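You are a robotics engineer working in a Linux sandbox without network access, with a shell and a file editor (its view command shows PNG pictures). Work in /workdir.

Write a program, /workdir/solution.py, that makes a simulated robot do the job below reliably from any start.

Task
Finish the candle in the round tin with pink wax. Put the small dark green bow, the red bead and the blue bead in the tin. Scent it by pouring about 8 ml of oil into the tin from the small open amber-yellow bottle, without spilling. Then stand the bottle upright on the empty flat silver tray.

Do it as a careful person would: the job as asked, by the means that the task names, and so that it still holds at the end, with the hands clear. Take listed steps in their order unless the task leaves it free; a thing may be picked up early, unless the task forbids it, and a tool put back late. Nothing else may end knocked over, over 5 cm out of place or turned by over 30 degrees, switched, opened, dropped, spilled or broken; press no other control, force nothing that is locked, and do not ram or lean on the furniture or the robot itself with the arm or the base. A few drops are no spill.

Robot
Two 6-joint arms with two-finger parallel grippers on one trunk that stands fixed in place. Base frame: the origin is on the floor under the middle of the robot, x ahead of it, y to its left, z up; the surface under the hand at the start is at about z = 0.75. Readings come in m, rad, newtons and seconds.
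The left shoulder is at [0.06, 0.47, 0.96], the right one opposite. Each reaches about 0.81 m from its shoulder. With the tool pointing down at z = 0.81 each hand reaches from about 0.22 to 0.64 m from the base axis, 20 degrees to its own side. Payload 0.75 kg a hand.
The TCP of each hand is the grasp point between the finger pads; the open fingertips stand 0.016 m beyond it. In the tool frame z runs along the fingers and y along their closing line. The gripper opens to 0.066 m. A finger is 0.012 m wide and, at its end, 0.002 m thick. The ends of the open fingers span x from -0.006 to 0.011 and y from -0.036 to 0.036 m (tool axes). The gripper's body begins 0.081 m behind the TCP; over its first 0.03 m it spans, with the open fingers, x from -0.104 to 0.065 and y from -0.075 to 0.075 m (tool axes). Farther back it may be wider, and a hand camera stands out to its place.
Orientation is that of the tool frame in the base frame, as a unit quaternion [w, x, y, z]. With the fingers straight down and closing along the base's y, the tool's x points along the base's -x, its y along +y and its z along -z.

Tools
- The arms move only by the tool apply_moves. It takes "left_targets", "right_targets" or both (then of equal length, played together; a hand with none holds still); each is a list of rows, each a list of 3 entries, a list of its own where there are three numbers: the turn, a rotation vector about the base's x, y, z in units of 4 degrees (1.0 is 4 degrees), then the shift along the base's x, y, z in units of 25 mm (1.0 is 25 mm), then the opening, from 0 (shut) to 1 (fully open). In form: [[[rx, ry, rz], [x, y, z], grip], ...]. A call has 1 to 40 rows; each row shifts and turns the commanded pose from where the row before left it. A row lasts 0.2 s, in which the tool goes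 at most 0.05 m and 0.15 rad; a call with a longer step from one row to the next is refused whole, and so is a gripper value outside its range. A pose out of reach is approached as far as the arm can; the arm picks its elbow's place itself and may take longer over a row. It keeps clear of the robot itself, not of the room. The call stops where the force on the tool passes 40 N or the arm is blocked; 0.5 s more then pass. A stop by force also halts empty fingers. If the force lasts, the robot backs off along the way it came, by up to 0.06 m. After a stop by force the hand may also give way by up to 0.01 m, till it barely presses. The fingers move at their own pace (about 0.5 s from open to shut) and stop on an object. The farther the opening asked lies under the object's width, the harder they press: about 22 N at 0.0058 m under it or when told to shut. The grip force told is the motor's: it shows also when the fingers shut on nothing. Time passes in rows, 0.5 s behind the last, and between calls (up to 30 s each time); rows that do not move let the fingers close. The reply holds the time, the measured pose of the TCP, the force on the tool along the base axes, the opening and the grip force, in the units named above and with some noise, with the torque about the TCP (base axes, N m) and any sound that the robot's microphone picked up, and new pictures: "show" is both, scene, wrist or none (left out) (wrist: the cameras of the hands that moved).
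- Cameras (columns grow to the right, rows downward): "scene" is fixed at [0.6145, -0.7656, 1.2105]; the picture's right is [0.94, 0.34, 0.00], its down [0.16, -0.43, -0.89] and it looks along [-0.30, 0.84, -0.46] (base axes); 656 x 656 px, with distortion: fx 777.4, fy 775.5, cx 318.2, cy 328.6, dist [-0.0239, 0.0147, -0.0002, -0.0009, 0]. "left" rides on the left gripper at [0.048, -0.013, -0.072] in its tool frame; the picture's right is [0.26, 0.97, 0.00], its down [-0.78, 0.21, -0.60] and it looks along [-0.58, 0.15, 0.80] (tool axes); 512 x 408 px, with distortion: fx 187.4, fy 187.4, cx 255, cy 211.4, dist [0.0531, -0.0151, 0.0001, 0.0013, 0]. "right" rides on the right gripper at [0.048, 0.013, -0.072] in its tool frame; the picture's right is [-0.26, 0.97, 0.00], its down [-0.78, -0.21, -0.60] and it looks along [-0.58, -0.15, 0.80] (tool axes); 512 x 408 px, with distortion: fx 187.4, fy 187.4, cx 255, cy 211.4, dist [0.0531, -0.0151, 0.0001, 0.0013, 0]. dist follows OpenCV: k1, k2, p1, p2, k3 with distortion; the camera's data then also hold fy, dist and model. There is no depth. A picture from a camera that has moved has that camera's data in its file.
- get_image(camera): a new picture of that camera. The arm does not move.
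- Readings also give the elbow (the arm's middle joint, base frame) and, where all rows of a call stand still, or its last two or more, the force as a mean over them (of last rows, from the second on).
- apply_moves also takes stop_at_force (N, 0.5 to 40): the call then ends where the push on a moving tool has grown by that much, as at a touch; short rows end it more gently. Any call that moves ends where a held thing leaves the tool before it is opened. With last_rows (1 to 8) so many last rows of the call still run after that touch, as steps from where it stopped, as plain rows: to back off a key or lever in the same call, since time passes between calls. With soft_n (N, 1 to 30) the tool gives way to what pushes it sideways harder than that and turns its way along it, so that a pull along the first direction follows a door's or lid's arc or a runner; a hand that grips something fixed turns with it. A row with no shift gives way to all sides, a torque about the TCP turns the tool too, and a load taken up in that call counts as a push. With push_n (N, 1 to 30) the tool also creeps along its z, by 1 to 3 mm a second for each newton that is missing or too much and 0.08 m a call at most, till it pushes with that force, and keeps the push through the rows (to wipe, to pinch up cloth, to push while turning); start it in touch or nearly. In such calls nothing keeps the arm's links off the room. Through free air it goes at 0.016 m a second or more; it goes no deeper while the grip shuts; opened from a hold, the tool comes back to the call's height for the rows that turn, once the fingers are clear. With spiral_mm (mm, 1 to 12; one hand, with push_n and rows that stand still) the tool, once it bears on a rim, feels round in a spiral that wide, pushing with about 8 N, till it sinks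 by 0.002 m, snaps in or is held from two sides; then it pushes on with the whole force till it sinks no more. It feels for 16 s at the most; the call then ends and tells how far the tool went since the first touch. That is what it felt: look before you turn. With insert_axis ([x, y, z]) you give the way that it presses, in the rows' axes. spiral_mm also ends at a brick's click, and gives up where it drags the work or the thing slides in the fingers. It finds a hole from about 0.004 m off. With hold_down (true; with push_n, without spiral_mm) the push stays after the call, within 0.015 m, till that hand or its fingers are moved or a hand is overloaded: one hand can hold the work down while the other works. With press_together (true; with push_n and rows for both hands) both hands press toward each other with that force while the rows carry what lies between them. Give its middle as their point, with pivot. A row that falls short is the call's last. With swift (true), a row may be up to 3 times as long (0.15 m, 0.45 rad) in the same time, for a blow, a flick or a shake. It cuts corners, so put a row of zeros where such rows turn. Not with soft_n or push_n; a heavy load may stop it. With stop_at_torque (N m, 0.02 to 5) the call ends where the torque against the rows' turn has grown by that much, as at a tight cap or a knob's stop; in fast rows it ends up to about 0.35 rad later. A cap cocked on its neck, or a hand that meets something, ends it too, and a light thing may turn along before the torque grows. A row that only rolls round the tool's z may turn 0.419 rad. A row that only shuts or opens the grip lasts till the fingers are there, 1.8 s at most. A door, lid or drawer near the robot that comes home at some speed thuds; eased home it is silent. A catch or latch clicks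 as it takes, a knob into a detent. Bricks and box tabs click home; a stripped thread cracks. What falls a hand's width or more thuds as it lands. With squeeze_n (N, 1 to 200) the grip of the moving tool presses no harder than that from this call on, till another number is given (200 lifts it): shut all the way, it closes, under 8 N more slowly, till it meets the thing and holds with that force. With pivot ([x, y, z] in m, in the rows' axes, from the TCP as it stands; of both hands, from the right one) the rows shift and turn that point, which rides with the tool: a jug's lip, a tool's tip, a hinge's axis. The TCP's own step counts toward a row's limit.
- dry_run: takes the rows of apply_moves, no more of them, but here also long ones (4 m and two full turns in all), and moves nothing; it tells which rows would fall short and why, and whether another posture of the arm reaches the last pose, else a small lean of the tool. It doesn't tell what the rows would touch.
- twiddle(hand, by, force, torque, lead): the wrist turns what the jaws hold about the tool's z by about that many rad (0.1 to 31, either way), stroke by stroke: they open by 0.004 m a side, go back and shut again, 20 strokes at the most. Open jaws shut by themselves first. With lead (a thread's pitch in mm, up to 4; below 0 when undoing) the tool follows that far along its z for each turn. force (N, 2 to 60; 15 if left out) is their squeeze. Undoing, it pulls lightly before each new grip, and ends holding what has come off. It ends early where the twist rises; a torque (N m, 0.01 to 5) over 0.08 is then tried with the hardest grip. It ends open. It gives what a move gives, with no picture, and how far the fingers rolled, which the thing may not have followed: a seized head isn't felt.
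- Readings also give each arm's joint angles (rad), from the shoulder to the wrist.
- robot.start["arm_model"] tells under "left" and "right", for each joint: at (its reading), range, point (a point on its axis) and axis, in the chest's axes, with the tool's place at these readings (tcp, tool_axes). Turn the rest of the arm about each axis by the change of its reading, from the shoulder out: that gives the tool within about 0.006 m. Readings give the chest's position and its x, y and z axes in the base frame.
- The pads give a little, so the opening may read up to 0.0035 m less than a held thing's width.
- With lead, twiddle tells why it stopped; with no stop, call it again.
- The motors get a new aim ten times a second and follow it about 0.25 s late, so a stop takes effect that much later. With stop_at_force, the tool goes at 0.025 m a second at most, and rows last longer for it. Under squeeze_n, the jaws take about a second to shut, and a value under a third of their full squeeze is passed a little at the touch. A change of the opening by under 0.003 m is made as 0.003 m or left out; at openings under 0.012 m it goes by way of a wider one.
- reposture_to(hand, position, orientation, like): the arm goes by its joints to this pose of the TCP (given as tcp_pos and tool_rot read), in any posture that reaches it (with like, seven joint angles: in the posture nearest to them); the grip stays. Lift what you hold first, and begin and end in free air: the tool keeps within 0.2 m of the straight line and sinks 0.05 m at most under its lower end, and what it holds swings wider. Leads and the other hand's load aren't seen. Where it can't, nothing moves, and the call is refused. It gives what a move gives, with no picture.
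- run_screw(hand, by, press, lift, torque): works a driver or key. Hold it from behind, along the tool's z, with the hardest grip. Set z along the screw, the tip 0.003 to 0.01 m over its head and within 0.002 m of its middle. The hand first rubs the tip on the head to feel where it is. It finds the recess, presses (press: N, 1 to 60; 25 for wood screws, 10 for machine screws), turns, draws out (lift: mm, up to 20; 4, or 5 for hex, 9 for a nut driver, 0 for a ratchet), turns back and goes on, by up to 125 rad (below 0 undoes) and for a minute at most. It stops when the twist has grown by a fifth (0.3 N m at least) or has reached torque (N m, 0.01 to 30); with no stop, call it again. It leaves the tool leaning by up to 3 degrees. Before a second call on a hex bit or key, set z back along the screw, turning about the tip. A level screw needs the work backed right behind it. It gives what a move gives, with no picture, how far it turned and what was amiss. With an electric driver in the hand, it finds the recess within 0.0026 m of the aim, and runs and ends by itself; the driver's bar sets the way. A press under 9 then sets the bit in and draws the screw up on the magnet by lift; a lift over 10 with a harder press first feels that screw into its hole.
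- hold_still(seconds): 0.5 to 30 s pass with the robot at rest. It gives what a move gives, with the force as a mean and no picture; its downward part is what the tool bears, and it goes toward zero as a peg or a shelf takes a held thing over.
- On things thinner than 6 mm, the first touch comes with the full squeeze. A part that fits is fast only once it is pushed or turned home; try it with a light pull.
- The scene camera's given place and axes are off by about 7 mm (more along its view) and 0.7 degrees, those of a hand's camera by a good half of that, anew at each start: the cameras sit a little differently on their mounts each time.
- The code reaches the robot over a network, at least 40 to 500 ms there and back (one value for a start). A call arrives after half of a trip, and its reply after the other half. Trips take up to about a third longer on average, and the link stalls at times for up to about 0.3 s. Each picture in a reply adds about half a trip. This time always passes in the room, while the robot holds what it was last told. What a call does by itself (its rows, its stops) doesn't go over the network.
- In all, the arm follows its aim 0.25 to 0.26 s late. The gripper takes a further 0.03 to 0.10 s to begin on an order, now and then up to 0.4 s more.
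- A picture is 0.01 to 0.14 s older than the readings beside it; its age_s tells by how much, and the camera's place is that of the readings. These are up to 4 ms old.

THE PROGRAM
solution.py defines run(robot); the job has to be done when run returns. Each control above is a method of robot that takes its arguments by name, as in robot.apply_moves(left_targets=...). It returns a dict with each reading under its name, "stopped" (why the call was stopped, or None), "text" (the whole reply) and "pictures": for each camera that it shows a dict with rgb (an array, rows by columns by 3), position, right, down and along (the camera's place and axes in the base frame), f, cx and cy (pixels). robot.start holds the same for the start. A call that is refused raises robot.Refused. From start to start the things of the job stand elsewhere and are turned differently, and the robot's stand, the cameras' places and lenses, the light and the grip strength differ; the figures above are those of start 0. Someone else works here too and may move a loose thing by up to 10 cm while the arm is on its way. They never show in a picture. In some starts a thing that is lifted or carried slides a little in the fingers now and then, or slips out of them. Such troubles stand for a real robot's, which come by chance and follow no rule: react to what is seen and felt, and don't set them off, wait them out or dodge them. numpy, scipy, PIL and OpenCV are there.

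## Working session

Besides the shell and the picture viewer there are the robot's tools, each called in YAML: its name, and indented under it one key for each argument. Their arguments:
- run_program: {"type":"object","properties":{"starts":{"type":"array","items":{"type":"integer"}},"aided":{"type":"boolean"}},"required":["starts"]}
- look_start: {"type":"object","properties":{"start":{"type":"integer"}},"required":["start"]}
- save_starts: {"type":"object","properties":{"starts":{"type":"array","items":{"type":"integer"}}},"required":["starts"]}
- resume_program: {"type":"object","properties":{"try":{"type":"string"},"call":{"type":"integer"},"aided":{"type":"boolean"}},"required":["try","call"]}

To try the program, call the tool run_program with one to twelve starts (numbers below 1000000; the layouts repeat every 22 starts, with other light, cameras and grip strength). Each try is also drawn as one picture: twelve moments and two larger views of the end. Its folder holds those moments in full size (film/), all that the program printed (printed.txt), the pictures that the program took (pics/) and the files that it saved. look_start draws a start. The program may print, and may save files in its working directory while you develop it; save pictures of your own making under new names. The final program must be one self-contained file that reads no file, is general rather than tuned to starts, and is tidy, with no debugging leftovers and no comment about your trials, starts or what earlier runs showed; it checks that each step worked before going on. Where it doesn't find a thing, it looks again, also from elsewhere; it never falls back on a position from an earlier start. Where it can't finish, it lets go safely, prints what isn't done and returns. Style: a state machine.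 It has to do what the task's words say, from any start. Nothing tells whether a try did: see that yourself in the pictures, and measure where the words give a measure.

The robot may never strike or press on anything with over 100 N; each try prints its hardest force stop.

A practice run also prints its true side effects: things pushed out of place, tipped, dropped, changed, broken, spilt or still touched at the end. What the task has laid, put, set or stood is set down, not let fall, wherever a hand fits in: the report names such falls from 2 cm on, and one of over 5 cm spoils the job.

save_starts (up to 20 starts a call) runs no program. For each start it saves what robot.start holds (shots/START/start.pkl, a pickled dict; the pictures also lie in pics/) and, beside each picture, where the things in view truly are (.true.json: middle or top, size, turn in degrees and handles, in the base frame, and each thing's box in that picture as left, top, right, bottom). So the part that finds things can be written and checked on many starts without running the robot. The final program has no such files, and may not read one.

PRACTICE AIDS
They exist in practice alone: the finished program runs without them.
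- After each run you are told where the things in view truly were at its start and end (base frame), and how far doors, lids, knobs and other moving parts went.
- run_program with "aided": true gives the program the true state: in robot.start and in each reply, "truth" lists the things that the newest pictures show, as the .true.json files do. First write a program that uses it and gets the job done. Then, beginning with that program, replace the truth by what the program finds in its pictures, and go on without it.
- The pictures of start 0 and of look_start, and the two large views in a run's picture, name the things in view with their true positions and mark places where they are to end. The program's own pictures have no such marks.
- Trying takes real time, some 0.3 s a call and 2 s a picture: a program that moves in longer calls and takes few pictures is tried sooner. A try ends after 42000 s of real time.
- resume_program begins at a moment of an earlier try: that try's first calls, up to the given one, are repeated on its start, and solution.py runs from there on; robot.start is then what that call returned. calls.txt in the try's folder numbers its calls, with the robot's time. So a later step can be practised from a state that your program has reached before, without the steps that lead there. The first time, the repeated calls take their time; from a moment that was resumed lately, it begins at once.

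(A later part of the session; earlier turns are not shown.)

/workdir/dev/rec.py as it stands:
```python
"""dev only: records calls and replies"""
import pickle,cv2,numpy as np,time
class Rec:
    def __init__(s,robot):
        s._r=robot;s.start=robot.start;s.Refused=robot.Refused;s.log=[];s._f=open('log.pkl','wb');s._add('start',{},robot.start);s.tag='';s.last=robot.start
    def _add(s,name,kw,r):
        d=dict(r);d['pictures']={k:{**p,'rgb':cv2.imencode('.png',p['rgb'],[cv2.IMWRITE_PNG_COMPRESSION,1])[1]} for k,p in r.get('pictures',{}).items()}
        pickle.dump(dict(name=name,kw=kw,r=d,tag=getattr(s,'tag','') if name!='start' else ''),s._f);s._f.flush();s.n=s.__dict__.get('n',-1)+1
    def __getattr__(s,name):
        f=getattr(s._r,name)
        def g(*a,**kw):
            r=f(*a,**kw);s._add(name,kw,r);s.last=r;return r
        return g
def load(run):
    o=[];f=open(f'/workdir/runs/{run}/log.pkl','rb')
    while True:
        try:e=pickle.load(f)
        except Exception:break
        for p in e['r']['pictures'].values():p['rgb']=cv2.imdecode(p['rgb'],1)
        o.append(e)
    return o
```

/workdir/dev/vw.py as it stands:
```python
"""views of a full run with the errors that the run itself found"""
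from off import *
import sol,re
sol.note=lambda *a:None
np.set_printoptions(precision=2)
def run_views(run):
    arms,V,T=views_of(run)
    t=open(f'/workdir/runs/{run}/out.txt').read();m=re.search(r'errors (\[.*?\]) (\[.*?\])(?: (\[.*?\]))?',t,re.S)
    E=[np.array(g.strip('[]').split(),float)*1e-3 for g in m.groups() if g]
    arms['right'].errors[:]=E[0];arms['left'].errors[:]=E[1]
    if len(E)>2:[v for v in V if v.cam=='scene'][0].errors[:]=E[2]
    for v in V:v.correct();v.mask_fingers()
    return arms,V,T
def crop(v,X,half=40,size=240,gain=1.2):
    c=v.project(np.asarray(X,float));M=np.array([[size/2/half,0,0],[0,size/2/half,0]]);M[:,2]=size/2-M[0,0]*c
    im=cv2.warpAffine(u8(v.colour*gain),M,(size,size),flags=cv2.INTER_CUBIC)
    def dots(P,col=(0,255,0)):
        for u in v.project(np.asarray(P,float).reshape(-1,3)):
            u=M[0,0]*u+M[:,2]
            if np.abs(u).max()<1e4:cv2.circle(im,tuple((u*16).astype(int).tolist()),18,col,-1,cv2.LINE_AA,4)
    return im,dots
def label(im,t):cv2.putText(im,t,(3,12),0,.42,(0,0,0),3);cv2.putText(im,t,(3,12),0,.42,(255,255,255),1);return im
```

```bash
cd /workdir; cat src/c_view.py src/d_blobs.py src/e_calib.py; cat dev/use.sh dev/mk.sh dev/wrapper.py
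```

```text
# ---------------------------------------------------------------------------------------------
# Pictures

WOOD = np.array([0.72, 0.60, 0.37])     # the bench top in balanced colour

# One finger in the tool frame, y counted from its pad: the outline that the hand's camera sees,
# and the corners of a wedge that holds it.
FINGER_OUTLINE = np.array([[13.8, 17, -14.7], [9, 0, 15.3], [-1, 0, 15.3], [-12.8, 3.4, -14.7]]) * 1e-3
FINGER_WEDGE = np.array([[9, 0, 15.5], [-1, 0, 15.5], [14, 17, -15], [-14, 2, -15], [18, 0, -40], [18, 28, -40],
                         [-25, 2, -40], [-30, 2, -60]]) * 1e-3


def white_balance(rgb):
    """The gains that give the bench top its proper colour."""
    r, g, b = pixels = rgb.reshape(-1, 3)[::7].T + 1.0
    wooden = (r > 1.05 * g) & (r < 1.6 * g) & (g > 1.25 * b) & (r > 60)
    return WOOD / np.median(pixels[:, wooden], axis=1) if wooden.mean() > 0.02 else np.full(3, 1 / 255)


def sample(image, pixels):
    """Picture values at pixel positions of any shape."""
    flat = pixels.reshape(-1, 2).astype(np.float32)
    padded = np.vstack([flat, np.zeros((-len(flat) % 1024, 2), np.float32)]).reshape(-1, 1024, 2)
    values = cv2.remap(image, padded, None, cv2.INTER_LINEAR, borderMode=cv2.BORDER_REPLICATE)
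    return values.reshape((-1,) + image.shape[2:])[:len(flat)].reshape(pixels.shape[:-1] + image.shape[2:])


def search(score, start, spread, rounds=8, count=600):
    """The values near `start` with the best score (cross-entropy method), and that score."""
    random = np.random.default_rng(0)
    middle, spread = np.array(start, float), np.array(spread, float)
    for step in range(rounds):
        trials = middle + spread * random.standard_normal((count, len(middle)))
        scores = score(trials, 1 - step / (rounds - 1))
        best = trials[np.argsort(-scores)[:count // 25]]
        middle, spread = best.mean(0), 0.8 * best.std(0) + 0.25 * spread
    return middle, scores.max()


class View:
    """A picture in balanced colour, with the camera's pose as corrected by `errors`."""

    def __init__(self, picture, gains, errors, arm=None):
        self.colour = cv2.GaussianBlur(picture["rgb"] * gains.astype(np.float32), (0, 0), 0.7)
        self.yellow = ratio(self.colour[..., 1], self.colour[..., 2])
        self.amber = (self.yellow - 0.5 * np.log(self.colour[..., 2] + 0.05) * (self.yellow / 0.2).clip(0, 1)) / 1.75
        self.focal = np.array([picture["f"], picture.get("fy", picture["f"])])
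        self.reach = 0.0026 * self.focal[0]     # where a pixel gets too wide for a bead
        self.centre = np.array([picture["cx"], picture["cy"]])
        self.lens = np.array(picture.get("dist", np.zeros(5)), float)
        self.told_place = np.array(picture["position"], float)
        self.told_axes = turn(turn_of(np.array([picture["right"], picture["down"], picture["along"]]).T))
        self.arm, self.errors = arm, errors
        if arm:
            self.reading, self.width = arm.reading, arm.width
            tcp, axes = arm.forward(arm.reading)
            self.told_place = (self.told_place - tcp + errors[6:9]) @ axes
            self.told_axes = axes.T @ self.told_axes
        self.correct()
        self.mask_fingers()

    def correct(self):
        self.tool = self.arm.forward(self.reading + self.errors[:6]) if self.arm else (np.zeros(3), np.eye(3))
        self.place = self.from_tool(self.told_place + self.errors[-3:])
        self.axes = self.tool[1] @ self.told_axes @ turn(self.errors[-6:-3])

    def project(self, points):
        local = (points - self.place) @ self.axes
        flat = local[..., :2] / np.maximum(local[..., 2:], 1e-3)
        square = np.minimum((flat ** 2).sum(-1, keepdims=True), 3.5)
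        k1, k2, p1, p2, _ = self.lens
        bent = flat * (1 + k1 * square + k2 * square ** 2 + 2 * (flat @ [[p2], [p1]])) + square * [p2, p1]
        return bent * self.focal + self.centre

    def rays(self, pixels):
        matrix = np.array([[self.focal[0], 0, self.centre[0]], [0, self.focal[1], self.centre[1]], [0, 0, 1]])
        flat = cv2.undistortPoints(np.array(pixels, float).reshape(-1, 1, 2), matrix, self.lens)[:, 0]
        return unit(np.c_[flat, np.ones(len(flat))] @ self.axes.T).reshape(np.shape(pixels)[:-1] + (3,))

    def at_height(self, pixels, z):
        """Where the pixels' rays come down to the height z."""
        rays = self.rays(pixels)
        return self.place + rays * ((z - self.place[2]) / np.minimum(rays[..., 2], -1e-3))[..., None]

    def from_tool(self, points):
        return self.tool[0] + points @ self.tool[1].T

    def shows(self, points):
        """Which points are in the picture, near enough to tell, and not behind the fingers."""
        return (sample(self.free, self.project(points)) > 0) & (length(points - self.place) < self.reach)

    def across(self, image, line, gap):
        """How much greater `image` is on the right of each piece of a line than on its left; 0 if hidden."""
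        pixels = self.project(line)
        middles, steps = (pixels[..., 1:, :] + pixels[..., :-1, :]) / 2, np.diff(pixels, axis=-2)
        right = gap * unit(steps[..., ::-1] * [-1, 1])
        return ((sample(image, middles + right) - sample(image, middles - right)).T * sample(self.free, middles).T).T

    def mask_fingers(self):
        self.free = np.pad(np.ones(np.subtract(self.colour.shape[:2], 4), np.uint8), 2)
        for side in (1, -1) if self.arm else ():
            wedge = self.from_tool((FINGER_WEDGE + [0, self.width / 2, 0]) * [1, side, 1])
            self.hide(np.vstack([self.project(wedge), self.centre + [[900 * side, 200], [900 * side, 1000]]]))

    def hide(self, pixels):
        """Disregard all that lies between these pixels."""
        hull = cv2.convexHull(np.clip(pixels, -2000, 2000).astype(np.int32))
        cv2.fillConvexPoly(self.free, hull, 0)
        cv2.polylines(self.free, [hull], True, 0, 4)


def mount_shift(views):
    """How far a hand's camera sits off its nominal place, from the outline of the open fingers."""
    view = views[0]
    view.free[:] = 1
    light = np.log(0.1 + np.percentile([v.colour[..., 0] for v in views], 75, axis=0)).astype(np.float32)
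    edge = np.vstack([np.linspace(a, b, n, endpoint=False) for a, b, n in zip(FINGER_OUTLINE, FINGER_OUTLINE[1:], (10, 4, 10))])
    edge = edge + [0, view.width / 2, 0]
    edges = view.from_tool(np.array([edge, edge[::-1] * [1, -1, 1]]))

    def score(shifts, coarse):
        moved = edges - (shifts @ view.tool[1].T)[:, None, None]
        return np.tanh(view.across(light, moved, 1 + 2 * coarse) / 0.8).mean((1, 2))

    return view.errors[-3:] + search(score, np.zeros(3), np.full(3, 0.005), 10, 1500)[0]


# ---------------------------------------------------------------------------------------------
# Small things, found by their colour

BOW, RED_BEAD, BLUE_BEAD, TIN, CAP, PALE_BEAD = "green bow", "red bead", "blue bead", "tin", "cap", "pale bead"


@dataclass
class Kind:
    colour: object      # how well balanced r, g, b match it; 1 is the edge of the thing
    eye: float          # height of what that colour shows
    span: tuple         # least and greatest width of that
    radius: float
    height: float


def ratio(a, b):
    return np.log((a + 0.03) / (b + 0.03))


KINDS = {
    BOW: Kind(lambda r, g, b: np.minimum(np.minimum(ratio(0.6, r) / 0.45, (ratio(g, b) + 0.1) / 0.15), 2.25 + ratio(g, r) / 0.1),
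              0.003, (0.007, 0.021), 0.011, 0.005),
    RED_BEAD: Kind(lambda r, g, b: np.minimum(ratio(r, g) / 0.5, ratio(r, b) / 0.4), 0.0065, (0.008, 0.018), 0.0065, 0.013),
    BLUE_BEAD: Kind(lambda r, g, b: np.minimum(ratio(b, r) / 0.3, ratio(b, g) / 0.19), 0.0065, (0.006, 0.018), 0.0065, 0.013),
    TIN: Kind(lambda r, g, b: np.minimum(np.minimum(ratio(r, g) / 0.22, ratio(b, g) / 0.05), r / 0.5),
              0.018, (0.022, 0.06), 0.029, 0.026),
    CAP: Kind(lambda r, g, b: np.minimum(b / 0.6, 0.2 / (np.abs(ratio(r, b)) + 1e-3)), 0.015, (0.018, 0.043), 0.018, 0.015),
    PALE_BEAD: Kind(lambda r, g, b: np.minimum(0.3 / (np.abs(ratio(r, b)) + 1e-3), b / 0.4),
                    0.0065, (0.007, 0.017), 0.0065, 0.013),
}


@dataclass
class Sighting:
    view: View
    pixel: np.ndarray
    place: np.ndarray
    heading: float      # of its long side
    on_wood: float      # the share of its surroundings that is bare bench
    strength: float     # how well its colour matches


def woodiness(colour):
    r, g, b = np.moveaxis(colour, -1, 0)
    return (np.abs(ratio(r, g) - 0.19) < 0.13) & (np.abs(ratio(g, b) - 0.47) < 0.25) & (r > 0.3)


def sightings(view, name, floor=TABLE):
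    """The patches in a picture that have the colour and the size of a thing lying at the height `floor`."""
    kind = KINDS[name]
    match = kind.colour(*np.moveaxis(view.colour, -1, 0))
    mask = (match > 1).astype(np.uint8)
    found = []
    for contour in cv2.findContours(mask, cv2.RETR_LIST, cv2.CHAIN_APPROX_NONE)[0]:
        if len(contour) < 6 or cv2.contourArea(contour, True) > 0 or not view.free[contour[:, 0, 1], contour[:, 0, 0]].all():
            continue
        patch = cv2.fillPoly(np.zeros_like(mask), [contour if name == BOW else cv2.convexHull(contour)], 1)
        pixels = np.argwhere(patch)[:, ::-1]
        rays, points = view.rays(pixels), view.at_height(pixels, floor + kind.eye)
        distance = length(points - view.place)
        areas = (rays @ view.axes[:, 2]) ** 3 * distance ** 2 / view.focal.prod()
        if distance.max() > view.reach:
            continue
        if "bead" in name:
            place = view.at_height(view.project(view.place + (areas / distance ** 2) @ rays * 1e3), floor + kind.eye)
        else:
            areas = areas / -rays[:, 2]
            place = areas @ points / areas.sum()
        spread, directions = np.linalg.eigh(np.cov(points[:, :2].T))
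        if not kind.span[0] < 2 * math.sqrt(areas.sum() / math.pi) < kind.span[1] or spread[1] > (1.2 * kind.radius) ** 2:
            continue
        ring = place + (kind.radius + 0.012) * level(np.arange(16) * math.pi / 8)
        found.append(Sighting(view, view.project(place), place, math.atan2(*directions[::-1, 1]),
                              woodiness(sample(view.colour, view.project(ring))).mean(),
                              np.percentile(match[patch > 0], 75)))
    return found


def agreed(seen, within):
    """Groups of sightings, one a view, that agree on a place; the best supported comes first."""
    groups, seen = [], list(seen)
    while seen:
        places = np.array([s.place for s in seen])
        near = length(places[:, None] - places) < within
        middle = np.median(places[near[near.sum(1).argmax()]], axis=0)
        gaps = length(places - middle)
        order = [i for i in np.argsort(-gaps) if gaps[i] <= max(within, gaps.min())]
        groups.append(list({id(seen[i].view): seen[i] for i in order}.values()))
        seen = [s for i, s in enumerate(seen) if i not in order]
    return groups


def find_small(name, views, near, within, floor=TABLE):
    """The nearest camera's sighting of a small thing, or None."""
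    def weight(group):
        return sum((s.strength - 1) * (0.3 + 0.7 * s.on_wood) + 0.3 * (length((s.place - near)[:2]) < 0.012) for s in group)

    seen = [s for view in views for s in sightings(view, name, floor) if s.strength > 1.15 and length((s.place - near)[:2]) < within]
    group = max(agreed(seen, 0.008), key=weight, default=[])
    return min(group, key=lambda s: length(s.place - s.view.place)) if weight(group) > 0.38 else None


# ---------------------------------------------------------------------------------------------
# Calibration of arms and cameras against each other

BENCH_MIDDLE, BENCH_REACH = np.array([0.42, -0.03, TABLE]), 0.45


def adjust(views, tracks):
    """Fit the errors of arms and cameras so that all sightings in a track meet in one place."""
    owners = list({id(view.errors): view for view in views}.values())
    expected = np.concatenate([np.r_[np.zeros(12), v.arm.mount] if v.arm else np.zeros(6) for v in owners])
    spread = np.concatenate([np.repeat([0.02, 0.05, 0.005, 0.006, 0.0008] if v.arm else [0.007, 0.006], 3) for v in owners])
    places = np.array([np.median([s.place for s in track], axis=0) for track in tracks])
    marks = [(view, [(i, s.pixel) for i, track in enumerate(tracks) for s in track if s.view is view]) for view in views]

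    def misfit(values):
        *errors, flat = np.split(values, np.cumsum([len(v.errors) for v in owners]))
        places[:, :2] = flat.reshape(-1, 2)
        for owner, error in zip(owners, errors):
            owner.errors[:] = error
        gaps = []
        for view, mark in marks:
            view.correct()
            gaps += [(view.project(places[i]) - pixel) / (0.5 if view.arm else 1.0) for i, pixel in mark]
        gaps = np.array(gaps) / (1 + length(np.array(gaps))[:, None] ** 2 / 2) ** 0.3
        return np.r_[gaps.ravel(), (np.concatenate(errors) - expected) / spread]

    start = np.concatenate([v.errors for v in owners] + [places[:, :2].ravel()])
    misfit(least_squares(misfit, start, x_scale=0.01, max_nfev=25, ftol=1e-4).x)


def calibrate(arms, views):
    """Find the errors of arms and cameras from many views of the bench."""
    for arm in arms:
        arm.mount = arm.errors[12:] = mount_shift([view for view in views if view.arm is arm])
    for view in views:
        view.correct()
        view.mask_fingers()
    for names, within in (((RED_BEAD, BLUE_BEAD, TIN, CAP), 0.05), (KINDS, 0.008)):
        groups = [agreed([s for view in views for s in sightings(view, name)
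                          if length(s.place - BENCH_MIDDLE) < BENCH_REACH and s.on_wood > 0.6], within) for name in names]
        tracks = [group[0] for group in groups if group and len(group[0]) > 2]
        if len(tracks) < 2:
            raise Trouble("too little is seen to calibrate the cameras")
        adjust(views, tracks)


# usage: sh use.sh [config text]
cd /workdir; sh dev/mk.sh; python3 - "$1" <<'P'
import sys
open('/workdir/solution.py','w').write(open('/workdir/dev/wrapper.py').read().replace('#CONFIG',sys.argv[1]))
P
cd /workdir; cat src/*.py > dev/sol.py
import sys
sys.path.insert(0,'/workdir/dev')
import sol, numpy as np, time, pickle, os
from rec import Rec
np.set_printoptions(precision=2,suppress=True,linewidth=200)
RESUME=None
def patch(job):pass
#CONFIG
def run(robot):
    robot=Rec(robot);f=open('out.txt','w',buffering=1);t0=time.process_time();states={}
    def note(*a):
        if a[0]=='==':
            robot.tag=a[1]+':'+str(a[2])
            states.setdefault(robot.n,pickle.dumps((a[1],{k:v for k,v in job.__dict__.items() if k not in('robot','arms','arm') and not callable(v)},[{k:v for k,v in x.__dict__.items() if k!='robot'} for x in job.arms],job.arms.index(job.arm))))
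            pickle.dump(states,open('states.pkl','wb'))
        print(*a,*(['call',robot.n,'cpu %.0f'%(time.process_time()-t0)] if a[0]=='==' else []),file=f)
        if a[0]=='  POUR' and robot.start.get('truth'):
            t={t['name']:t for t in robot.get_image(camera='scene')['truth']}
            b,n=t.get('yellow fragrance oil bottle'),t.get('candle tin')
            if b and n:
                arm=job.arm;p,R=arm.pose;ax=R@job.hold.axis;h=sol.unit(ax*[1,1,0]);c=np.array(b['centre'])
                lip=c+ax*sol.BOTTLE_HEIGHT/2-[0,0,sol.NECK_RADIUS];d=lip-n['centre']
                print('  TRUE tilt',b['tilt'],'lip onward %.1f aside %.1f over rim %.1f'%(d@h*1e3,np.cross(h,d)[2]*1e3,(lip[2]-.776)*1e3),file=f)
    sol.note=note
    if RESUME:robot.start={**robot.start,'pictures':{}}
    job=sol.Job(robot)
    if RESUME:
        name,d,arms,i=pickle.loads(pickle.load(open(f'/workdir/runs/{RESUME[0]}/states.pkl','rb'))[RESUME[1]])
        job.__dict__.update(d);job.arm=job.arms[i]
        for a,x in zip(job.arms,arms):a.__dict__.update(x)
        def resumed():
            del job.survey;return getattr(job,name)
        job.survey=resumed
    patch(job);job.run()
```

```bash
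cd /workdir; cat src/f_large.py; ls runs; ls runs/018_start48; cat runs/018_start48/printed.txt | cut -c1-220 | tail -80
```

```text
# ---------------------------------------------------------------------------------------------
# Larger things, found by their shape

BOTTLE, TRAY = "bottle", "tray"
BOTTLE_RADIUS, NECK_RADIUS, BOTTLE_HEIGHT = 0.0175, 0.0145, 0.067
BORE, NECK_BORE, BOTTLE_FLOOR = 0.0163, 0.0132, 0.0015
BOTTLE_SIDE = np.array([(0, BORE)] + [(h, BOTTLE_RADIUS) for h in np.linspace(0.004, 0.048, 8)]
                       + [(h, NECK_RADIUS) for h in np.linspace(0.053, BOTTLE_HEIGHT, 4)])
TIN_RADIUS, TIN_HEIGHT, WAX_RADIUS, WAX_LEVEL = 0.028, 0.026, 0.0255, TABLE + 0.014
TRAY_HALF, TRAY_HEIGHT, TRAY_FLOOR = np.array([0.11, 0.065]), 0.012, TABLE + 0.004
POT_RADIUS, POT_RIM = 0.07, TABLE + 0.129
HANDLE_END, HANDLE_HALF_WIDTH, HANDLE_LEVEL = 0.185, 0.012, TABLE + 0.125
CELL = 0.004


def chart(z):
    """A level grid over the part of the bench that the arms can work in."""
    x, y = np.meshgrid(np.arange(0.15, 0.9, CELL), np.arange(-0.5, 0.55, CELL), indexing="ij")
    return np.stack([x, y, np.full_like(x, z)], -1)


def overhead(views, measure, points):
    """The mean of a measure of colour over the views that show each point from above; 0 where none does."""
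    total, count = 0, 0.5
    for view in views:
        shown = view.shows(points) & (unit(points - view.place)[..., 2] < -0.3)
        total, count = total + shown * measure(sample(view.colour, view.project(points))), count + shown
    return (total / count).astype(np.float32)


def greyness(colour):
    """1 on bare metal, -1 on the bench, 0 on anything else."""
    r, g, b = np.moveaxis(colour, -1, 0)
    return 1.0 * ((np.abs(ratio(r, b)) < 0.22) & (np.abs(ratio(r, g)) < 0.12) & (g > 0.27)) - woodiness(colour)


def find_tray(views):
    """The tray's middle and heading, and how well it matches (1 at best)."""
    grid = chart(TABLE + 0.006)
    grey = overhead(views, greyness, grid)
    offsets = grid[:71, :71] - grid[35, 35]
    best = (-1, None, None)
    for heading in np.radians(np.arange(0, 180, 3)):
        beyond = (np.abs(offsets @ rot(2, heading))[..., :2] - TRAY_HALF).max(-1)
        inside, around = beyond < -0.003, (beyond > 0.003) & (beyond < 0.016)
        match = cv2.filter2D(grey, -1, (inside / inside.sum() - around / around.sum()) / 2, borderType=cv2.BORDER_CONSTANT)
        if match.max() > best[0]:
            best = (match.max(), grid.reshape(-1, 3)[match.argmax()], heading)
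    return best[1], best[2], best[0]


def find_pot(views):
    """The middle of the melting pot's rim, the heading of its wire handle, and how well the rim matches."""
    grid = chart(POT_RIM)
    light = overhead(views, lambda colour: np.log(colour.min(-1) + 0.1) - np.log(0.4), grid)
    offsets = grid[:41, :41] - grid[20, 20]
    radii, angles = length(offsets), np.arctan2(offsets[..., 1], offsets[..., 0])
    match = 0
    for part in range(12):
        sector = np.floor(angles * 6 / math.pi) % 12 == part
        rim, well = sector & (np.abs(radii - POT_RADIUS) < 0.004), sector & (np.abs(radii - POT_RADIUS + 0.016) < 0.006)
        match = match + np.tanh(cv2.filter2D(light, -1, rim / rim.sum() - well / well.sum()) / 0.25) / 12
    middle = grid.reshape(-1, 3)[match.argmax()] * [1, 1, 0] + HANDLE_LEVEL * UP

    headings = np.radians(np.arange(90, 270, 1.0))[:, None]
    spine = middle + np.linspace(POT_RADIUS + 0.03, HANDLE_END - 0.012, 12)[:, None] * level(headings)
    aside = level(headings + math.pi / 2)
    votes = 0
    for view in views:
        gap = 0.002 * view.focal[0] / length(middle - view.place) + 0.5
        for offset in np.outer([-1, 1], HANDLE_HALF_WIDTH + np.array([-0.003, 0, 0.003])).ravel():
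            left, right = (view.across(view.yellow, spine + (offset + step) * aside, gap) for step in (0.003, -0.003))
            votes = votes + np.tanh(np.minimum(-left, right).clip(0) / 0.1).mean(-1) ** 2
    return middle, headings[votes.argmax(), 0], match.max()


def around_bottle(eye, foot, axis):
    """Directions square to bottles' axes, toward the eye and to its side, and the distance to the eye."""
    toward = eye - foot
    toward = toward - (toward * axis).sum(-1, keepdims=True) * axis
    return unit(toward)[:, None], np.cross(axis, unit(toward))[:, None], length(toward)[:, None, None]


def bottle_outline(eye, foot, axis):
    """The outlines of bottles as seen from `eye`."""
    toward, aside, distance = around_bottle(eye, foot, axis)
    heights, radii = BOTTLE_SIDE[:, :1], BOTTLE_SIDE[:, 1:]
    grazing = np.arccos(np.minimum(radii / distance, 1))
    above = ((eye - foot) * axis).sum(-1)[:, None, None] > BOTTLE_HEIGHT
    share = np.linspace(0, 1, 8)[1:-1, None]
    mouth = grazing[:, -1:] + share * (np.where(above, 2 * math.pi, 0) - 2 * grazing[:, -1:])
    angles = np.concatenate([grazing, mouth, -grazing[:, ::-1], (2 * share - 1) * grazing[:, :1], grazing[:, :1]], 1)
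    order = np.r_[np.arange(len(radii)), [-1] * 6, np.arange(len(radii))[::-1], [0] * 7]
    return foot[:, None] + heights[order] * axis[:, None] + radii[order] * (np.cos(angles) * toward + np.sin(angles) * aside)


def bottle_hint(view, feet):
    """How much yellower than their surroundings the places over these feet are."""
    body = feet[:, None] + np.outer([0.012, 0.03, 0.048], UP)
    aside = 0.026 * unit(np.cross(UP, view.place - feet))[:, None]
    middle, left, right = (sample(view.yellow, view.project(body + k * aside)) for k in (0, 1, -1))
    return (np.clip(middle - np.maximum(left, right), -0.1, 0.25) * view.shows(body)).mean(-1)


def tin_hint(view, feet):
    """How much of the wax would be pink, less how much around it is."""
    rings = feet[:, None, None] + np.multiply.outer([0.012, 0.045], level(np.arange(6) * math.pi / 3)) + 0.018 * UP
    pink = (KINDS[TIN].colour(*np.moveaxis(sample(view.colour, view.project(rings)), -1, 0)) > 1) & view.shows(rings)
    return pink.mean(-1) @ [1, -1]


def tin_outline(_, feet):
    return feet[:, None] + TIN_RADIUS * level(np.linspace(2 * math.pi, 0, 33)) + TIN_HEIGHT * UP


# For each round thing: its outline as seen from a place, the shade that is greater on the left of that, and a cheap hint.
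ROUND = {
    BOTTLE: (lambda eye, feet: bottle_outline(eye, feet, UP + 0 * feet), lambda view: view.amber, bottle_hint),
    TIN: (tin_outline, lambda view: view.yellow, tin_hint),
}


def find_round(name, views, near, within, floor=TABLE):
    """The middle of the foot of the bottle or the tin, and how well its outline matches there (1 at best)."""
    outline, shade, hint = ROUND[name]
    feet = chart(floor).reshape(-1, 3)
    feet = feet[length((feet - near)[:, :2]) < within]
    hints = sum(hint(view, feet) for view in views)

    def score(trials, coarse):
        trials = np.c_[trials, np.full(len(trials), floor)]
        gaps = [1 + (0.0007 + 0.004 * coarse) * view.focal[0] / length(trials[0] - view.place) for view in views]
        return sum(np.tanh(-view.across(shade(view), outline(view.place, trials), gap) / 0.2).mean(-1) for view, gap in zip(views, gaps))

    starts = [near]
    for _ in range(2 + 6 // len(views)):
        starts.append(feet[hints.argmax()])
        hints[length(feet - starts[-1]) < 0.02] = -np.inf
    flat, match = max((search(score, start[:2], [0.007] * 2, 7, 150) for start in starts), key=lambda pair: pair[1])
    foot = np.r_[flat, floor]
    return foot, match / max(0.7, sum(view.shows(outline(view.place, foot[None])).mean() for view in views))


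def find_in_wax(name, view, tin):
    """Where a trinket lies in the tin, from a picture taken above it; None if it isn't seen there."""
    points = lattice(range(-23, 24), range(-23, 24), [0])
    points = points[length(points) < WAX_RADIUS - 0.002] + [*tin[:2], WAX_LEVEL]
    points = points[view.shows(points)]
    if len(points) < 500:
        return None
    colour = sample(view.colour, view.project(points))
    if name == BOW:
        matches = colour.max(-1) < 0.45 * np.median(colour.max(-1))
    else:
        matches = KINDS[name].colour(*colour.T) > 1.4
    note("  wax", name, len(points), matches.sum())
    return np.median(points[matches], axis=0) if 20 < matches.sum() < 400 else None


003_start0
004_start0
004_start22
005_start0
006_start22
007_start0
008_start12
008_start13
008_start15
008_start16
008_start20
008_start26
008_start28
008_start3
008_start31
008_start33
008_start39
008_start8
009_start44
009_start45
010_start44
010_start45
011_start44
012_start44
012_start45
013_start46
013_start47
013_start48
013_start49
013_start50
013_start51
014_start46
015_start52
015_start53
015_start54
015_start55
015_start56
015_start57
015_start58
015_start59
016_start53
017_start54
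017_start55
017_start60
017_start61
017_start62
017_start63
017_start64
017_start65
018_start44
018_start45
018_start46
018_start48
018_start49
018_start50
018_start56
018_start58
018_start59
018_start62
018_start63
018_start64
calls.txt
film
film.png
log.pkl
out.txt
pics
printed.txt
solution.py
states.pkl
keeps [6]
approach: the bottle is out of reach
Traceback (most recent call last):
  File "solution.py", line 67, in run
    patch(job);job.run()
               ~~~~~~~^^
  File "/workdir/dev/sol.py", line 1041, in run
    state = state()
  File "/workdir/dev/sol.py", line 1249, in survey
    if name in room.in_tin or self.locate(name, views) and length(room.places[name] - room.places[TIN]) > TIN_RADIUS:
                                                                                      ~~~~~~~~~~~^^^^^
KeyError: 'tin'
```

```bash
cd /workdir; cut -c1-200 runs/018_start48/out.txt; sed -n 1,45p solution.py; for s in 44 45 46 50 56 59 62 63 64; do echo == $s; grep -E "OIL|POUR|TRUE|keeps" runs/018_start$s/out.txt runs/018_start$s/printed.txt -h| cut -c1-150; done
```

```text
  keeps [6] 4
== survey None right call 0 cpu 0
  travel 32 [-1.73  0.45  3.  ] [ 0.08 -0.38  2.15  0.    1.37  0.08] top 1.039
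  travel 25 [-0.51  2.27 -1.38] [-0.48  0.43  1.33  0.    1.39 -1.  ] top 1.025
  travel 13 [ 0.08 -3.4   4.04] [-0.69  0.54  1.12  0.    1.47 -1.22] top 0.955
  travel 20 [ 1.46  1.54 -2.96] [-0.68  0.55  1.13 -0.01  1.46 -0.15] top 0.959
  travel 13 [ 0.33  0.38 -2.46] [-0.73  0.47  1.36  0.13  0.82 -0.27] top 0.955
  travel 23 [0.91 1.44 2.96] [-1.    0.3   1.51  0.01  1.31 -1.01] top 0.955
  travel 23 [-1.72 -0.37 -5.22] [-1.2   0.62  1.1   0.09  0.91 -0.18] top 0.958
  travel 28 [1.12 1.63 3.1 ] [-0.85  0.16  1.92 -0.89  0.64  1.34] top 0.955
  travel 17 [-4.73 -5.16 -3.12] [-0.97  0.58  1.08 -0.03  1.49  1.16] top 0.958
  travel 44 [-1.35  0.56  7.92] [-0.09 -0.4   2.15  0.01  1.37 -0.09] top 1.0
  travel 24 [-0.32 -2.19 -8.13] [ 0.41  0.28  1.58 -0.    1.29  0.94] top 1.003
  travel 18 [-1.09  1.12 -0.56] [ 0.69  0.55  1.13 -0.    1.47  1.22] top 0.955
  travel 16 [-0.07 -0.54 -1.53] [ 1.16  0.58  1.16 -0.52  1.48  1.74] top 0.955
  travel 23 [0.71 0.65 1.72] [1.05 0.46 1.26 0.01 1.42 0.53] top 0.955
  travel 21 [-1.21 -1.71 -1.52] [ 0.69  0.54  1.14 -0.01  1.47  0.16] top 0.957
  travel 21 [2.25 2.1  6.37] [ 0.95 -0.2   2.22 -0.34  0.65  0.65] top 0.955
  travel 31 [-2.8  -0.94 -3.38] [ 0.29 -0.08  2.12  0.49  0.79 -1.05] top 0.961
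  travel 13 [ 1.12 -0.88 -3.55] [ 0.51  0.26  1.63  0.36  1.23 -1.53] top 0.955
  travel 30 [1.75 0.75 4.87] [ 0.08 -0.39  2.15  0.01  1.35  0.07] top 1.0
  errors [ 20.74  -5.82  -3.72 -51.    -0.87 -62.89  -5.55  -0.54  -3.94   3.62  -1.92  -4.33  -1.77  -0.54   4.72] [-1.49 -1.18  3.8   8.2  58.11 59.93  7.79 -1.61 -1.32  0.94  3.19  5.5   0.86  2.43
  pot [0.7  0.07 0.88] 170.0 0.91727024
  see tin left [539.97 -46.92] moved False 0.84
  see bottle left [561.52  37.15] moved False 0.74
  see tray left [290. 220.] moved False 0.6
  see cap left [354.08 -41.13] moved False 1.39
  see pale bead left [ 474.73 -260.56] moved False 1.4
  see green bow left [441.23 -81.28] moved False 1.7
  see red bead left [ 299.71 -154.49] moved False 2.06
  see blue bead left [ 449.93 -300.  ] moved False 1.83
== choose None right call 36 cpu 12
  see bottle scene [561.06  39.34] moved [-0.46  2.19] 0.89
  NOT SEEN tray scene [282. 228.] moved [-8.  8.] 0.49
  see green bow scene [441.04 -81.52] moved [-0.19 -0.24] 2.04
  see red bead scene [ 299.2  -154.28] moved [-0.5   0.21] 2.24
  see blue bead scene [ 449.85 -300.37] moved [-0.08 -0.37] 1.84
  worth right [0.09 0.81 0.71]
  worth left [-inf 0.49 0.88]
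== approach bottle right call 37 cpu 13
  travel 56 [-11.03  -1.77 -16.  ] [ 0.91  0.82  1.41 -1.5   0.28  1.72] top 1.004
  see bottle right [573.69  42.75] moved [12.17  5.61] 0.69
TROUBLE the bottle is out of reach
== recover bottle right call 39 cpu 13
== survey bottle right call 42 cpu 13
  travel 50 [-0.34  2.17 11.48] [ 0.09 -0.37  2.09  0.01  1.4   0.08] top 1.0
  travel 30 [ -1.02   0.13 -14.09] [-0.49  0.42  1.38  0.    1.36 -1.02] top 1.006
  travel 13 [-1.47 -0.36 -1.  ] [-0.7   0.51  1.19  0.    1.44 -1.23] top 0.955
  travel 20 [ 1.95 -0.35 -0.43] [-0.69  0.53  1.15 -0.01  1.47 -0.16] top 0.955
  travel 14 [-1.08  1.99 -2.41] [-0.74  0.43  1.41  0.14  0.8  -0.29] top 0.955
  travel 22 [ 1.5  -0.07  1.17] [-1.01  0.29  1.53  0.01  1.31 -1.02] top 0.955
  travel 22 [-0.47 -2.11 -0.6 ] [-1.21  0.61  1.1   0.09  0.92 -0.18] top 0.956
  travel 28 [-1.57  7.02 -0.59] [-0.87  0.13  1.96 -0.87  0.61  1.3 ] top 0.955
  travel 17 [-6.82 -6.27 -6.03] [-0.98  0.56  1.12 -0.05  1.47  1.16] top 0.955
  travel 44 [-1.49  0.66  5.98] [-0.07 -0.43  2.17 -0.    1.37 -0.07] top 1.0
  travel 24 [ 0.09 -2.52 -8.  ] [ 0.4   0.29  1.55 -0.01  1.31  0.94] top 1.011
  travel 18 [-1.08  0.39 -2.57] [ 0.68  0.57  1.09 -0.    1.49  1.21] top 0.955
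  travel 17 [1.09 0.44 1.49] [ 1.15  0.6   1.11 -0.52  1.5   1.72] top 0.955
  travel 23 [-1.19 -0.62 -0.06] [1.04 0.47 1.24 0.01 1.43 0.52] top 0.956
  travel 21 [ 1.89 -1.5   0.08] [ 0.68  0.57  1.08 -0.01  1.5   0.16] top 0.955
  travel 22 [-1.09 -2.44  3.51] [ 0.94 -0.2   2.23 -0.32  0.65  0.62] top 0.955
  travel 31 [-2.99 -0.4  -3.6 ] [ 0.28 -0.06  2.09  0.48  0.81 -1.04] top 0.959
  travel 13 [ 1.9   0.54 -3.37] [ 0.51  0.28  1.6   0.37  1.24 -1.53] top 0.955
  travel 30 [0.01 2.29 2.41] [ 0.09 -0.37  2.13  0.01  1.36  0.09] top 1.0
  pot [0.7  0.08 0.88] 171.0 0.9264187
  see bottle left [561.2   36.51] moved False 0.71
  see tray left [290. 220.] moved False 0.61
  see cap left [353.74 -41.23] moved False 1.21
import sys
sys.path.insert(0,'/workdir/dev')
import sol, numpy as np, time, pickle, os
from rec import Rec
np.set_printoptions(precision=2,suppress=True,linewidth=200)
RESUME=None
def patch(job):pass
def patch(job):
    k=int(os.getcwd().split('start')[-1]) if 'start' in os.getcwd() else None
    import hashlib
    n=len(os.listdir('/tmp/cnt'));open(f'/tmp/cnt/{n}','w')
    # aims in readings
    keeps=[[6.8,4.2],[6.8,3.6],[7.5,5,3.3],[6.8,2.7],[6],[6.8,3.2],[6.8,2.3],[8],[6.8,4.8],[6.8,3.0],[6.8,1.6],[6.8,3.9]][n%12]
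    sol.note('  keeps',keeps,n);print('keeps',keeps)
    locate=job.locate;fake=[]
    job.locate=lambda name,*a:True if fake and name==sol.TIN else locate(name,*a)
    choose=job.choose
    def choose2():
        r=job.room
        if not fake:
            r.in_tin={n:np.zeros(3) for n in sol.TRINKETS};fake.append(1)
            others=np.array([p for n,p in r.places.items()])
            best=None
            for s in job.bare[np.argsort(sol.length(job.bare-r.places[sol.BOTTLE]))][:200:3]:
                if sol.length((others-s)[:,:2]).min()>.1 and s[0]>.3:
                    old=r.places[sol.TIN];r.places[sol.TIN]=s
                    if any(sol.plan_pour(r,a,sol.PLAIN_HOLD,1.57).score>.7 and sol.plan_take(r,a,sol.BOTTLE,r.places[sol.BOTTLE]).score>.5 for a in job.arms):break
                    r.places[sol.TIN]=old
        return choose()
    choose2.__name__='choose';job.choose=choose2
    pour=job.pour
    def pour2():
        if job.full is None or job.tilted is not None:job.gauge_oil()
        if job.draughts>=len(keeps):
            a=job.arm;o=[job.left];job.carry_aside(a)
            for _ in range(2):
                a.wait(2.4);v=[job.refit_hold(),job.look(a)];o.append(sol.oil_volume(v,job.hold,13)[0])
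            print('full %.2f'%job.full,'left',np.round(o,2));job.set_down(job.carry_aside(a));return None
        sol.DOSE=job.poured+(job.left-keeps[job.draughts])/(0.95 if job.poured>1 else .5);sol.DOSE_SLACK=-5
        return pour()
    pour2.__name__='pour';job.pour=pour2
def run(robot):
    robot=Rec(robot);f=open('out.txt','w',buffering=1);t0=time.process_time();states={}
    def note(*a):
        if a[0]=='==':
== 44
  keeps [6.8, 1.6] 10
  OIL 10.66 0.9 expected
  POUR [88.21 88.25  0.  ] from 10.66 keep 6.8 lip [-2.83  3.76 60.5 ]
  TRUE tilt 88 lip onward -161.3 aside 264.4 over rim 35.5
  OIL 6.83 0.85 expected
  POUR [95.   94.92  0.28] from 6.83 keep 1.6 lip [-5.41  1.72 56.15]
  TRUE tilt 95 lip onward -122.5 aside 284.1 over rim 31.6
  OIL 4.37 0.47 expected
  OIL 4.55 0.33 expected
keeps [6.8, 1.6]
== 45
  keeps [6.8, 3.6] 1
  OIL 10.79 0.77 expected
  POUR [88.21 87.83  0.  ] from 10.79 keep 6.8 lip [-0.87  4.73 71.78]
  TRUE tilt 88 lip onward -216.3 aside -93.2 over rim 44.8
  OIL 6.95 0.84 expected
  POUR [92.15 91.82  0.38] from 6.95 keep 3.6 lip [ 1.05  0.43 69.74]
  TRUE tilt 91 lip onward -209.7 aside -95.5 over rim 42.4
  OIL 5.29 0.83 expected
keeps [6.8, 3.6]
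== 46
  keeps [6.8, 4.8] 8
  OIL 10.8 0.8 expected
  POUR [88.21 88.03  0.  ] from 10.8 keep 6.8 lip [-0.17  6.4  62.68]
  TRUE tilt 88 lip onward -36.9 aside -216.5 over rim 35.7
  OIL 6.39 0.88 expected
  POUR [90.01 89.62 -0.43] from 6.39 keep 4.8 lip [-0.17  1.93 64.9 ]
  TRUE tilt 89 lip onward -26.2 aside -216.1 over rim 37.7
  OIL 6.14 0.87 expected
keeps [6.8, 4.8]
== 50
  keeps [7.5, 5, 3.3] 2
  OIL 10.8 0.87 expected
  POUR [87.51 87.44  0.  ] from 10.8 keep 7.5 lip [ 2.39 -0.7  71.85]
  TRUE tilt 88 lip onward -295.6 aside -136.4 over rim 45.0
  OIL 6.99 0.86 expected
  POUR [90.23 89.97 -0.01] from 6.99 keep 5.0 lip [ 0.77  5.52 64.86]
  TRUE tilt 90 lip onward -298.7 aside -139.9 over rim 37.5
  OIL 5.34 0.88 expected
  POUR [92.33 92.46  0.18] from 5.34 keep 3.3 lip [ 2.2   2.77 65.75]
  TRUE tilt 92 lip onward -293.5 aside -145.5 over rim 39.1
  OIL 4.55 0.59 expected
keeps [7.5, 5, 3.3]
== 56
  keeps [6.8, 3.0] 9
  OIL 10.69 0.9 expected
  POUR [88.21 88.06  0.  ] from 10.69 keep 6.8 lip [-4.12  0.03 73.58]
  TRUE tilt 87 lip onward -181.8 aside 20.5 over rim 46.6
  OIL 7.29 0.82 expected
  POUR [93.14 93.23  0.6 ] from 7.29 keep 3.0 lip [-6.86 -0.5  61.43]
  TRUE tilt 92 lip onward -180.6 aside 4.7 over rim 34.6
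  OIL 3.59 0.83 expected
keeps [6.8, 3.0]
== 59
  keeps [6.8, 3.9] 11
  OIL 10.87 0.91 expected
  POUR [88.21 88.28  0.  ] from 10.87 keep 6.8 lip [-1.78 -3.   63.86]
  TRUE tilt 87 lip onward 302.7 aside 31.3 over rim 38.5
  OIL 7.06 0.79 expected
  POUR [91.17 91.37 -0.23] from 7.06 keep 3.9 lip [-4.82 -1.83 54.86]
  TRUE tilt 90 lip onward 303.1 aside 7.5 over rim 29.7
  OIL 5.36 0.75 expected
keeps [6.8, 3.9]
== 62
  keeps [6.8, 3.2] 5
  OIL 10.64 0.92 expected
  POUR [88.21 87.9   0.  ] from 10.64 keep 6.8 lip [-1.68  2.89 65.84]
  TRUE tilt 87 lip onward -210.1 aside -260.6 over rim 39.7
  OIL 6.79 0.94 expected
  POUR [92.78 92.17  0.5 ] from 6.79 keep 3.2 lip [-3.16  4.63 61.91]
  TRUE tilt 91 lip onward -200.5 aside -270.3 over rim 36.2
  OIL 4.27 0.86 expected
keeps [6.8, 3.2]
== 63
  keeps [6.8, 2.3] 6
  OIL 10.92 0.83 expected
  POUR [88.21 88.41  0.  ] from 10.92 keep 6.8 lip [ 0.93  6.06 68.54]
  TRUE tilt 88 lip onward 4.0 aside -189.6 over rim 42.4
  OIL 6.83 0.88 expected
  POUR [93.42 93.61 -0.13] from 6.83 keep 2.3 lip [ 3.11  0.98 68.6 ]
  TRUE tilt 93 lip onward 24.7 aside -184.1 over rim 42.4
  OIL 2.23 0.49 expected
  OIL 3.37 0.82 expected
keeps [6.8, 2.3]
== 64
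  keeps [6.8, 2.7] 3
  OIL 10.91 0.84 expected
  POUR [88.21 88.17  0.  ] from 10.91 keep 6.8 lip [ 1.12  5.02 67.01]
  TRUE tilt 89 lip onward -163.4 aside -135.2 over rim 43.6
  OIL 6.25 0.91 expected
  POUR [93.07 92.82  0.12] from 6.25 keep 2.7 lip [ 3.08  1.94 69.57]
  TRUE tilt 93 lip onward -154.2 aside -138.8 over rim 44.9
  OIL 3.11 0.83 expected
keeps [6.8, 2.7]
```

```bash
cd /workdir; grep -n -A28 "== choose.*" runs/013_start48/out.txt | tail -75 | cut -c1-170; ls shots; for s in 4 26; do python3 - <<E
import json,glob
for f in glob.glob('/workdir/shots/$s/*scene*.true.json')+glob.glob('/workdir/shots/$s/pics/*scene*.true.json'):
    d=json.load(open(f))
    for t in (d if isinstance(d,list) else d.get('things',d)):
        print($s,t['name'],t.get('centre') or t.get('top'))
E
done
```

```text
80-  down [-0.75 -1.11  0.62]
81-  closed 0.0124
82-== deliver red bead right call 70 cpu 14
83-  see bottle scene [563.26  37.21] moved [-0.11  0.37] 0.76
84-  see tin scene [542.67 -47.77] moved [ 0.65 -0.69] 0.86
85-  NOT SEEN tray scene [282. 228.] moved [-8.  8.] 0.49
86-  see blue bead scene [ 450.76 -300.85] moved [ 0.07 -0.34] 1.82
87-== drop red bead right call 71 cpu 14
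88-  travel 33 [-4.06  2.52 -4.57] [ 0.76  0.86  1.16 -0.19  0.62  0.36] top 0.812
89-  see tin right [543.46 -48.18] moved [ 1.44 -1.1 ] 0.64
90-  reach [ 0.83 -0.55  0.15]
91-  reach [-1.05  1.41  0.71]
--
94:== choose red bead right call 84 cpu 14
95-  see bottle scene [560.43  41.92] moved [-2.94  5.07] 0.75
96-  see tin scene [542.29 -48.66] moved [-1.17 -0.48] 0.84
97-  NOT SEEN tray scene [290. 240.] moved [ 0. 20.] 0.27
98-  see blue bead scene [ 450.81 -300.87] moved [ 0.13 -0.36] 1.82
99-  worth right [ 0.98 -0.35]
100-  worth left [ -inf -1.19]
101-== approach blue bead right call 85 cpu 14
102-  travel 28 [5.15 1.51 7.1 ] [ 0.41  0.46  1.69 -0.01  0.97 -0.11] top 0.83
103-  see blue bead right [ 451.31 -300.29] moved [0.63 0.23] 1.96
104-== nip blue bead right call 87 cpu 14
105-  reach [0.91 0.29 0.5 ]
106-  see blue bead right [ 451.49 -300.02] moved [0.18 0.27] 2.03
107-  reach [ 0.5   0.02 -1.21]
108-  see blue bead right [ 451.57 -300.27] moved [ 0.08 -0.25] 2.07
109-  reach [ 0.42  0.27 -1.21]
110-  down [ 1.   -0.73  0.47]
111-  closed 0.0124
112-== deliver blue bead right call 96 cpu 15
113-  see bottle scene [562.15  38.9 ] moved [-1.22  2.06] 0.82
114-  see tin scene [542.28 -48.29] moved [-1.18 -0.12] 0.84
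115-  NOT SEEN tray scene [282. 228.] moved [-8.  8.] 0.49
116-== drop blue bead right call 97 cpu 15
117-  travel 34 [-0.24 -2.42 -1.91] [ 0.73  0.88  1.1  -0.17  0.65  0.31] top 0.811
118-  see tin right [542.75 -47.83] moved [-0.71  0.35] 0.55
119-  reach [-0.81 -0.43 -1.49]
120-  reach [0.84 0.93 1.03]
121-  wax blue bead 1741 104
122-  wax green bow 1741 40
--
124:== choose blue bead right call 106 cpu 15
125-  see bottle scene [562.03  39.25] moved [-1.34  2.4 ] 0.81
126-  see tin scene [542.01 -48.42] moved [-0.74 -0.6 ] 0.81
127-  NOT SEEN tray scene [294. 240.] moved [ 4. 20.] 0.24
128-  worth right [0.16 0.6  0.7 ]
129-  worth left [-inf 0.12 0.88]
130-== approach bottle right call 107 cpu 15
131-  travel 26 [ 1.28  3.06 11.25] [ 0.9   0.8   1.37 -1.51  0.3   1.73] top 0.829
132-  see bottle right [568.24  39.82] moved [4.87 2.97] 0.65
133-== grasp bottle right call 109 cpu 15
134-  reach [-0.32 -0.17 -1.45]
135-  fit [-2.13 -0.83  2.  ] 0.42
136-  reach [-0.95  0.24 -0.94]
137-  fit [-2.34 -1.46  1.36] 0.39
138-  reach [-0.34 -0.61 -1.91]
139-  closed 0.0338
140-  hold [ 4.26 -0.08 -3.22] [ 0.29 -0.74] 0.36 0.0338
141-== deliver bottle right call 123 cpu 16
142-  see tin scene [542.19 -48.58] moved [-0.56 -0.76] 0.81
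143-  NOT SEEN tray scene [ 686. -120.] moved [ 396. -340.] 0.28
144-== pour bottle right call 124 cpu 16
145-  hold [ 3.54 -0.42 -4.15] [-0.66 -1.26] 0.35 0.0338
146-  OIL 10.64 0.88 expected None [np.float64(10.59), np.float64(10.68)]
147-  travel 14 [3.36 1.04 7.31] [ 0.86  0.87  1.23 -1.23  0.71  1.72] top 0.835
148-  hold [ 2.84 -0.87 -4.07] [-0.48 -0.66] 0.42 0.0338
149-  see tin right [548.45 -50.29] moved [ 5.7  -2.46] 0.59
150-  see tin right [548.7  -50.16] moved [0.25 0.13] 0.59
151-  reach [-0.37  0.7  -0.96]
152-  half [-2.99  0.57 -5.57] miss [-0.99 -1.76]
--
181:== choose bottle right call 171 cpu 20
182-== park bottle right call 171 cpu 20
0
1
10
11
12
13
14
15
16
17
18
19
2
20
21
22
23
24
25
26
27
28
29
3
30
31
32
33
34
35
36
37
38
39
4
5
6
7
8
9
4 green resin bow [0.447, -0.082, 0.752]
4 candle tin [0.546, -0.047, 0.763]
4 red glass bead [0.305, -0.153, 0.757]
4 blue glass bead [0.455, -0.299, 0.757]
4 yellow fragrance oil bottle [0.568, 0.037, 0.783]
4 cooling tray [0.298, 0.219, 0.756]
4 white glass bead [0.48, -0.26, 0.757]
4 yellow fragrance oil bottle cap [0.36, -0.04, 0.757]
4 steel stirring spoon [0.678, 0.061, 0.858]
4 hot plate dial [0.625, 0.029, 0.778]
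4 steel melting pot [0.669, 0.079, 0.85]
4 tweezers leaf [0.655, -0.35, 0.755]
4 steel tweezers [0.668, -0.358, 0.754]
26 green resin bow [0.447, -0.082, 0.752]
26 candle tin [0.546, -0.047, 0.763]
26 red glass bead [0.305, -0.153, 0.757]
26 blue glass bead [0.455, -0.299, 0.757]
26 yellow fragrance oil bottle [0.568, 0.037, 0.783]
26 cooling tray [0.298, 0.219, 0.756]
26 yellow fragrance oil bottle cap [0.36, -0.04, 0.757]
26 hot plate dial [0.625, 0.029, 0.778]
26 steel stirring spoon [0.678, 0.061, 0.858]
26 steel melting pot [0.669, 0.079, 0.85]
26 white glass bead [0.48, -0.26, 0.757]
26 hot plate [0.71, 0.066, 0.785]
26 blue socket button [0.676, 0.292, 0.781]
26 hot plate plug [0.712, 0.27, 0.791]
```

```bash
cd /workdir; grep -h -B0 "worth" runs/01[2357]*/out.txt | awk '{print}' | head -0; for d in runs/01[2357]_*; do echo -n "$d: "; grep -A2 -E "worth right" $d/out.txt | grep worth | tail -2 | tr '\n' ' '; echo; done; cat dev/st.py
```

```text
runs/012_start44:   worth right [0.96 0.62 0.5 ]   worth left [0.92 -inf 0.91] 
runs/012_start45:   worth right [0.78 0.6  0.17]   worth left [0.87 0.32 0.9 ] 
runs/013_start46:   worth right [0.86 0.6  0.4 ]   worth left [0.92 0.04 0.91] 
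runs/013_start47:   worth right [0.36 0.61 0.42]   worth left [-inf 0.58 0.9 ] 
runs/013_start48:   worth right [0.16 0.6  0.7 ]   worth left [-inf 0.12 0.88] 
runs/013_start49:   worth right [0.15 0.59 0.58]   worth left [-inf -inf  0.9] 
runs/013_start50:   worth right [0.94 0.59 -inf]   worth left [0.76 0.59 0.89] 
runs/013_start51:   worth right [0.92 0.59 -inf]   worth left [ 0.99 -0.07  0.98] 
runs/015_start52:   worth right [0.9  0.8  0.48]   worth left [-inf -inf 0.91] 
runs/015_start53:   worth right [0.96 0.86 0.82]   worth left [0.88 -inf 0.92] 
runs/015_start54:   worth right [0.79 0.8  -inf]   worth left [0.99 0.86 0.99] 
runs/015_start55:   worth right [0.9  0.76 -inf]   worth left [0.98 0.58 0.95] 
runs/015_start56:   worth right [ 0.37  0.83 -0.22]   worth left [-inf -inf 0.91] 
runs/015_start57:   worth right [ 0.88 -0.05]   worth left [0.92 0.88] 
runs/015_start58:   worth right [0.68 0.8  0.5 ]   worth left [0.83 -inf 0.92] 
runs/015_start59:   worth right [-inf 0.83 0.92]   worth left [0.92 0.35 0.91] 
runs/017_start54:   worth right [0.78 0.82 -inf]   worth left [0.91 0.81 0.9 ] 
runs/017_start55:   worth right [0.89 0.76 -inf]   worth left [0.98 0.65 0.95] 
runs/017_start60:   worth right [0.65 0.79 0.73]   worth left [0.64 0.78 0.91] 
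runs/017_start61:   worth right [0.88 0.81 0.8 ]   worth left [-inf -inf 0.92] 
runs/017_start62:   worth right [0.99 -inf]   worth left [0.92 0.91] 
runs/017_start63:   worth right [0.99 -inf]   worth left [0.92 0.9 ] 
runs/017_start64:   worth right [0.67 0.85 -inf]   worth left [0.92 0.61 0.91] 
runs/017_start65:   worth right [0.5  0.83 0.67]   worth left [0.56 0.35 0.89] 
from vw import *
import sol
def state(run,call):
    L=load(run);rb=Fake({**L[0]['r']});job=Job(rb)
    name,d,arms,i=pickle.loads(pickle.load(open(f'/workdir/runs/{run}/states.pkl','rb'))[call])
    job.__dict__.update(d);job.arm=job.arms[i]
    for a,x in zip(job.arms,arms):a.__dict__.update(x)
    return job
```

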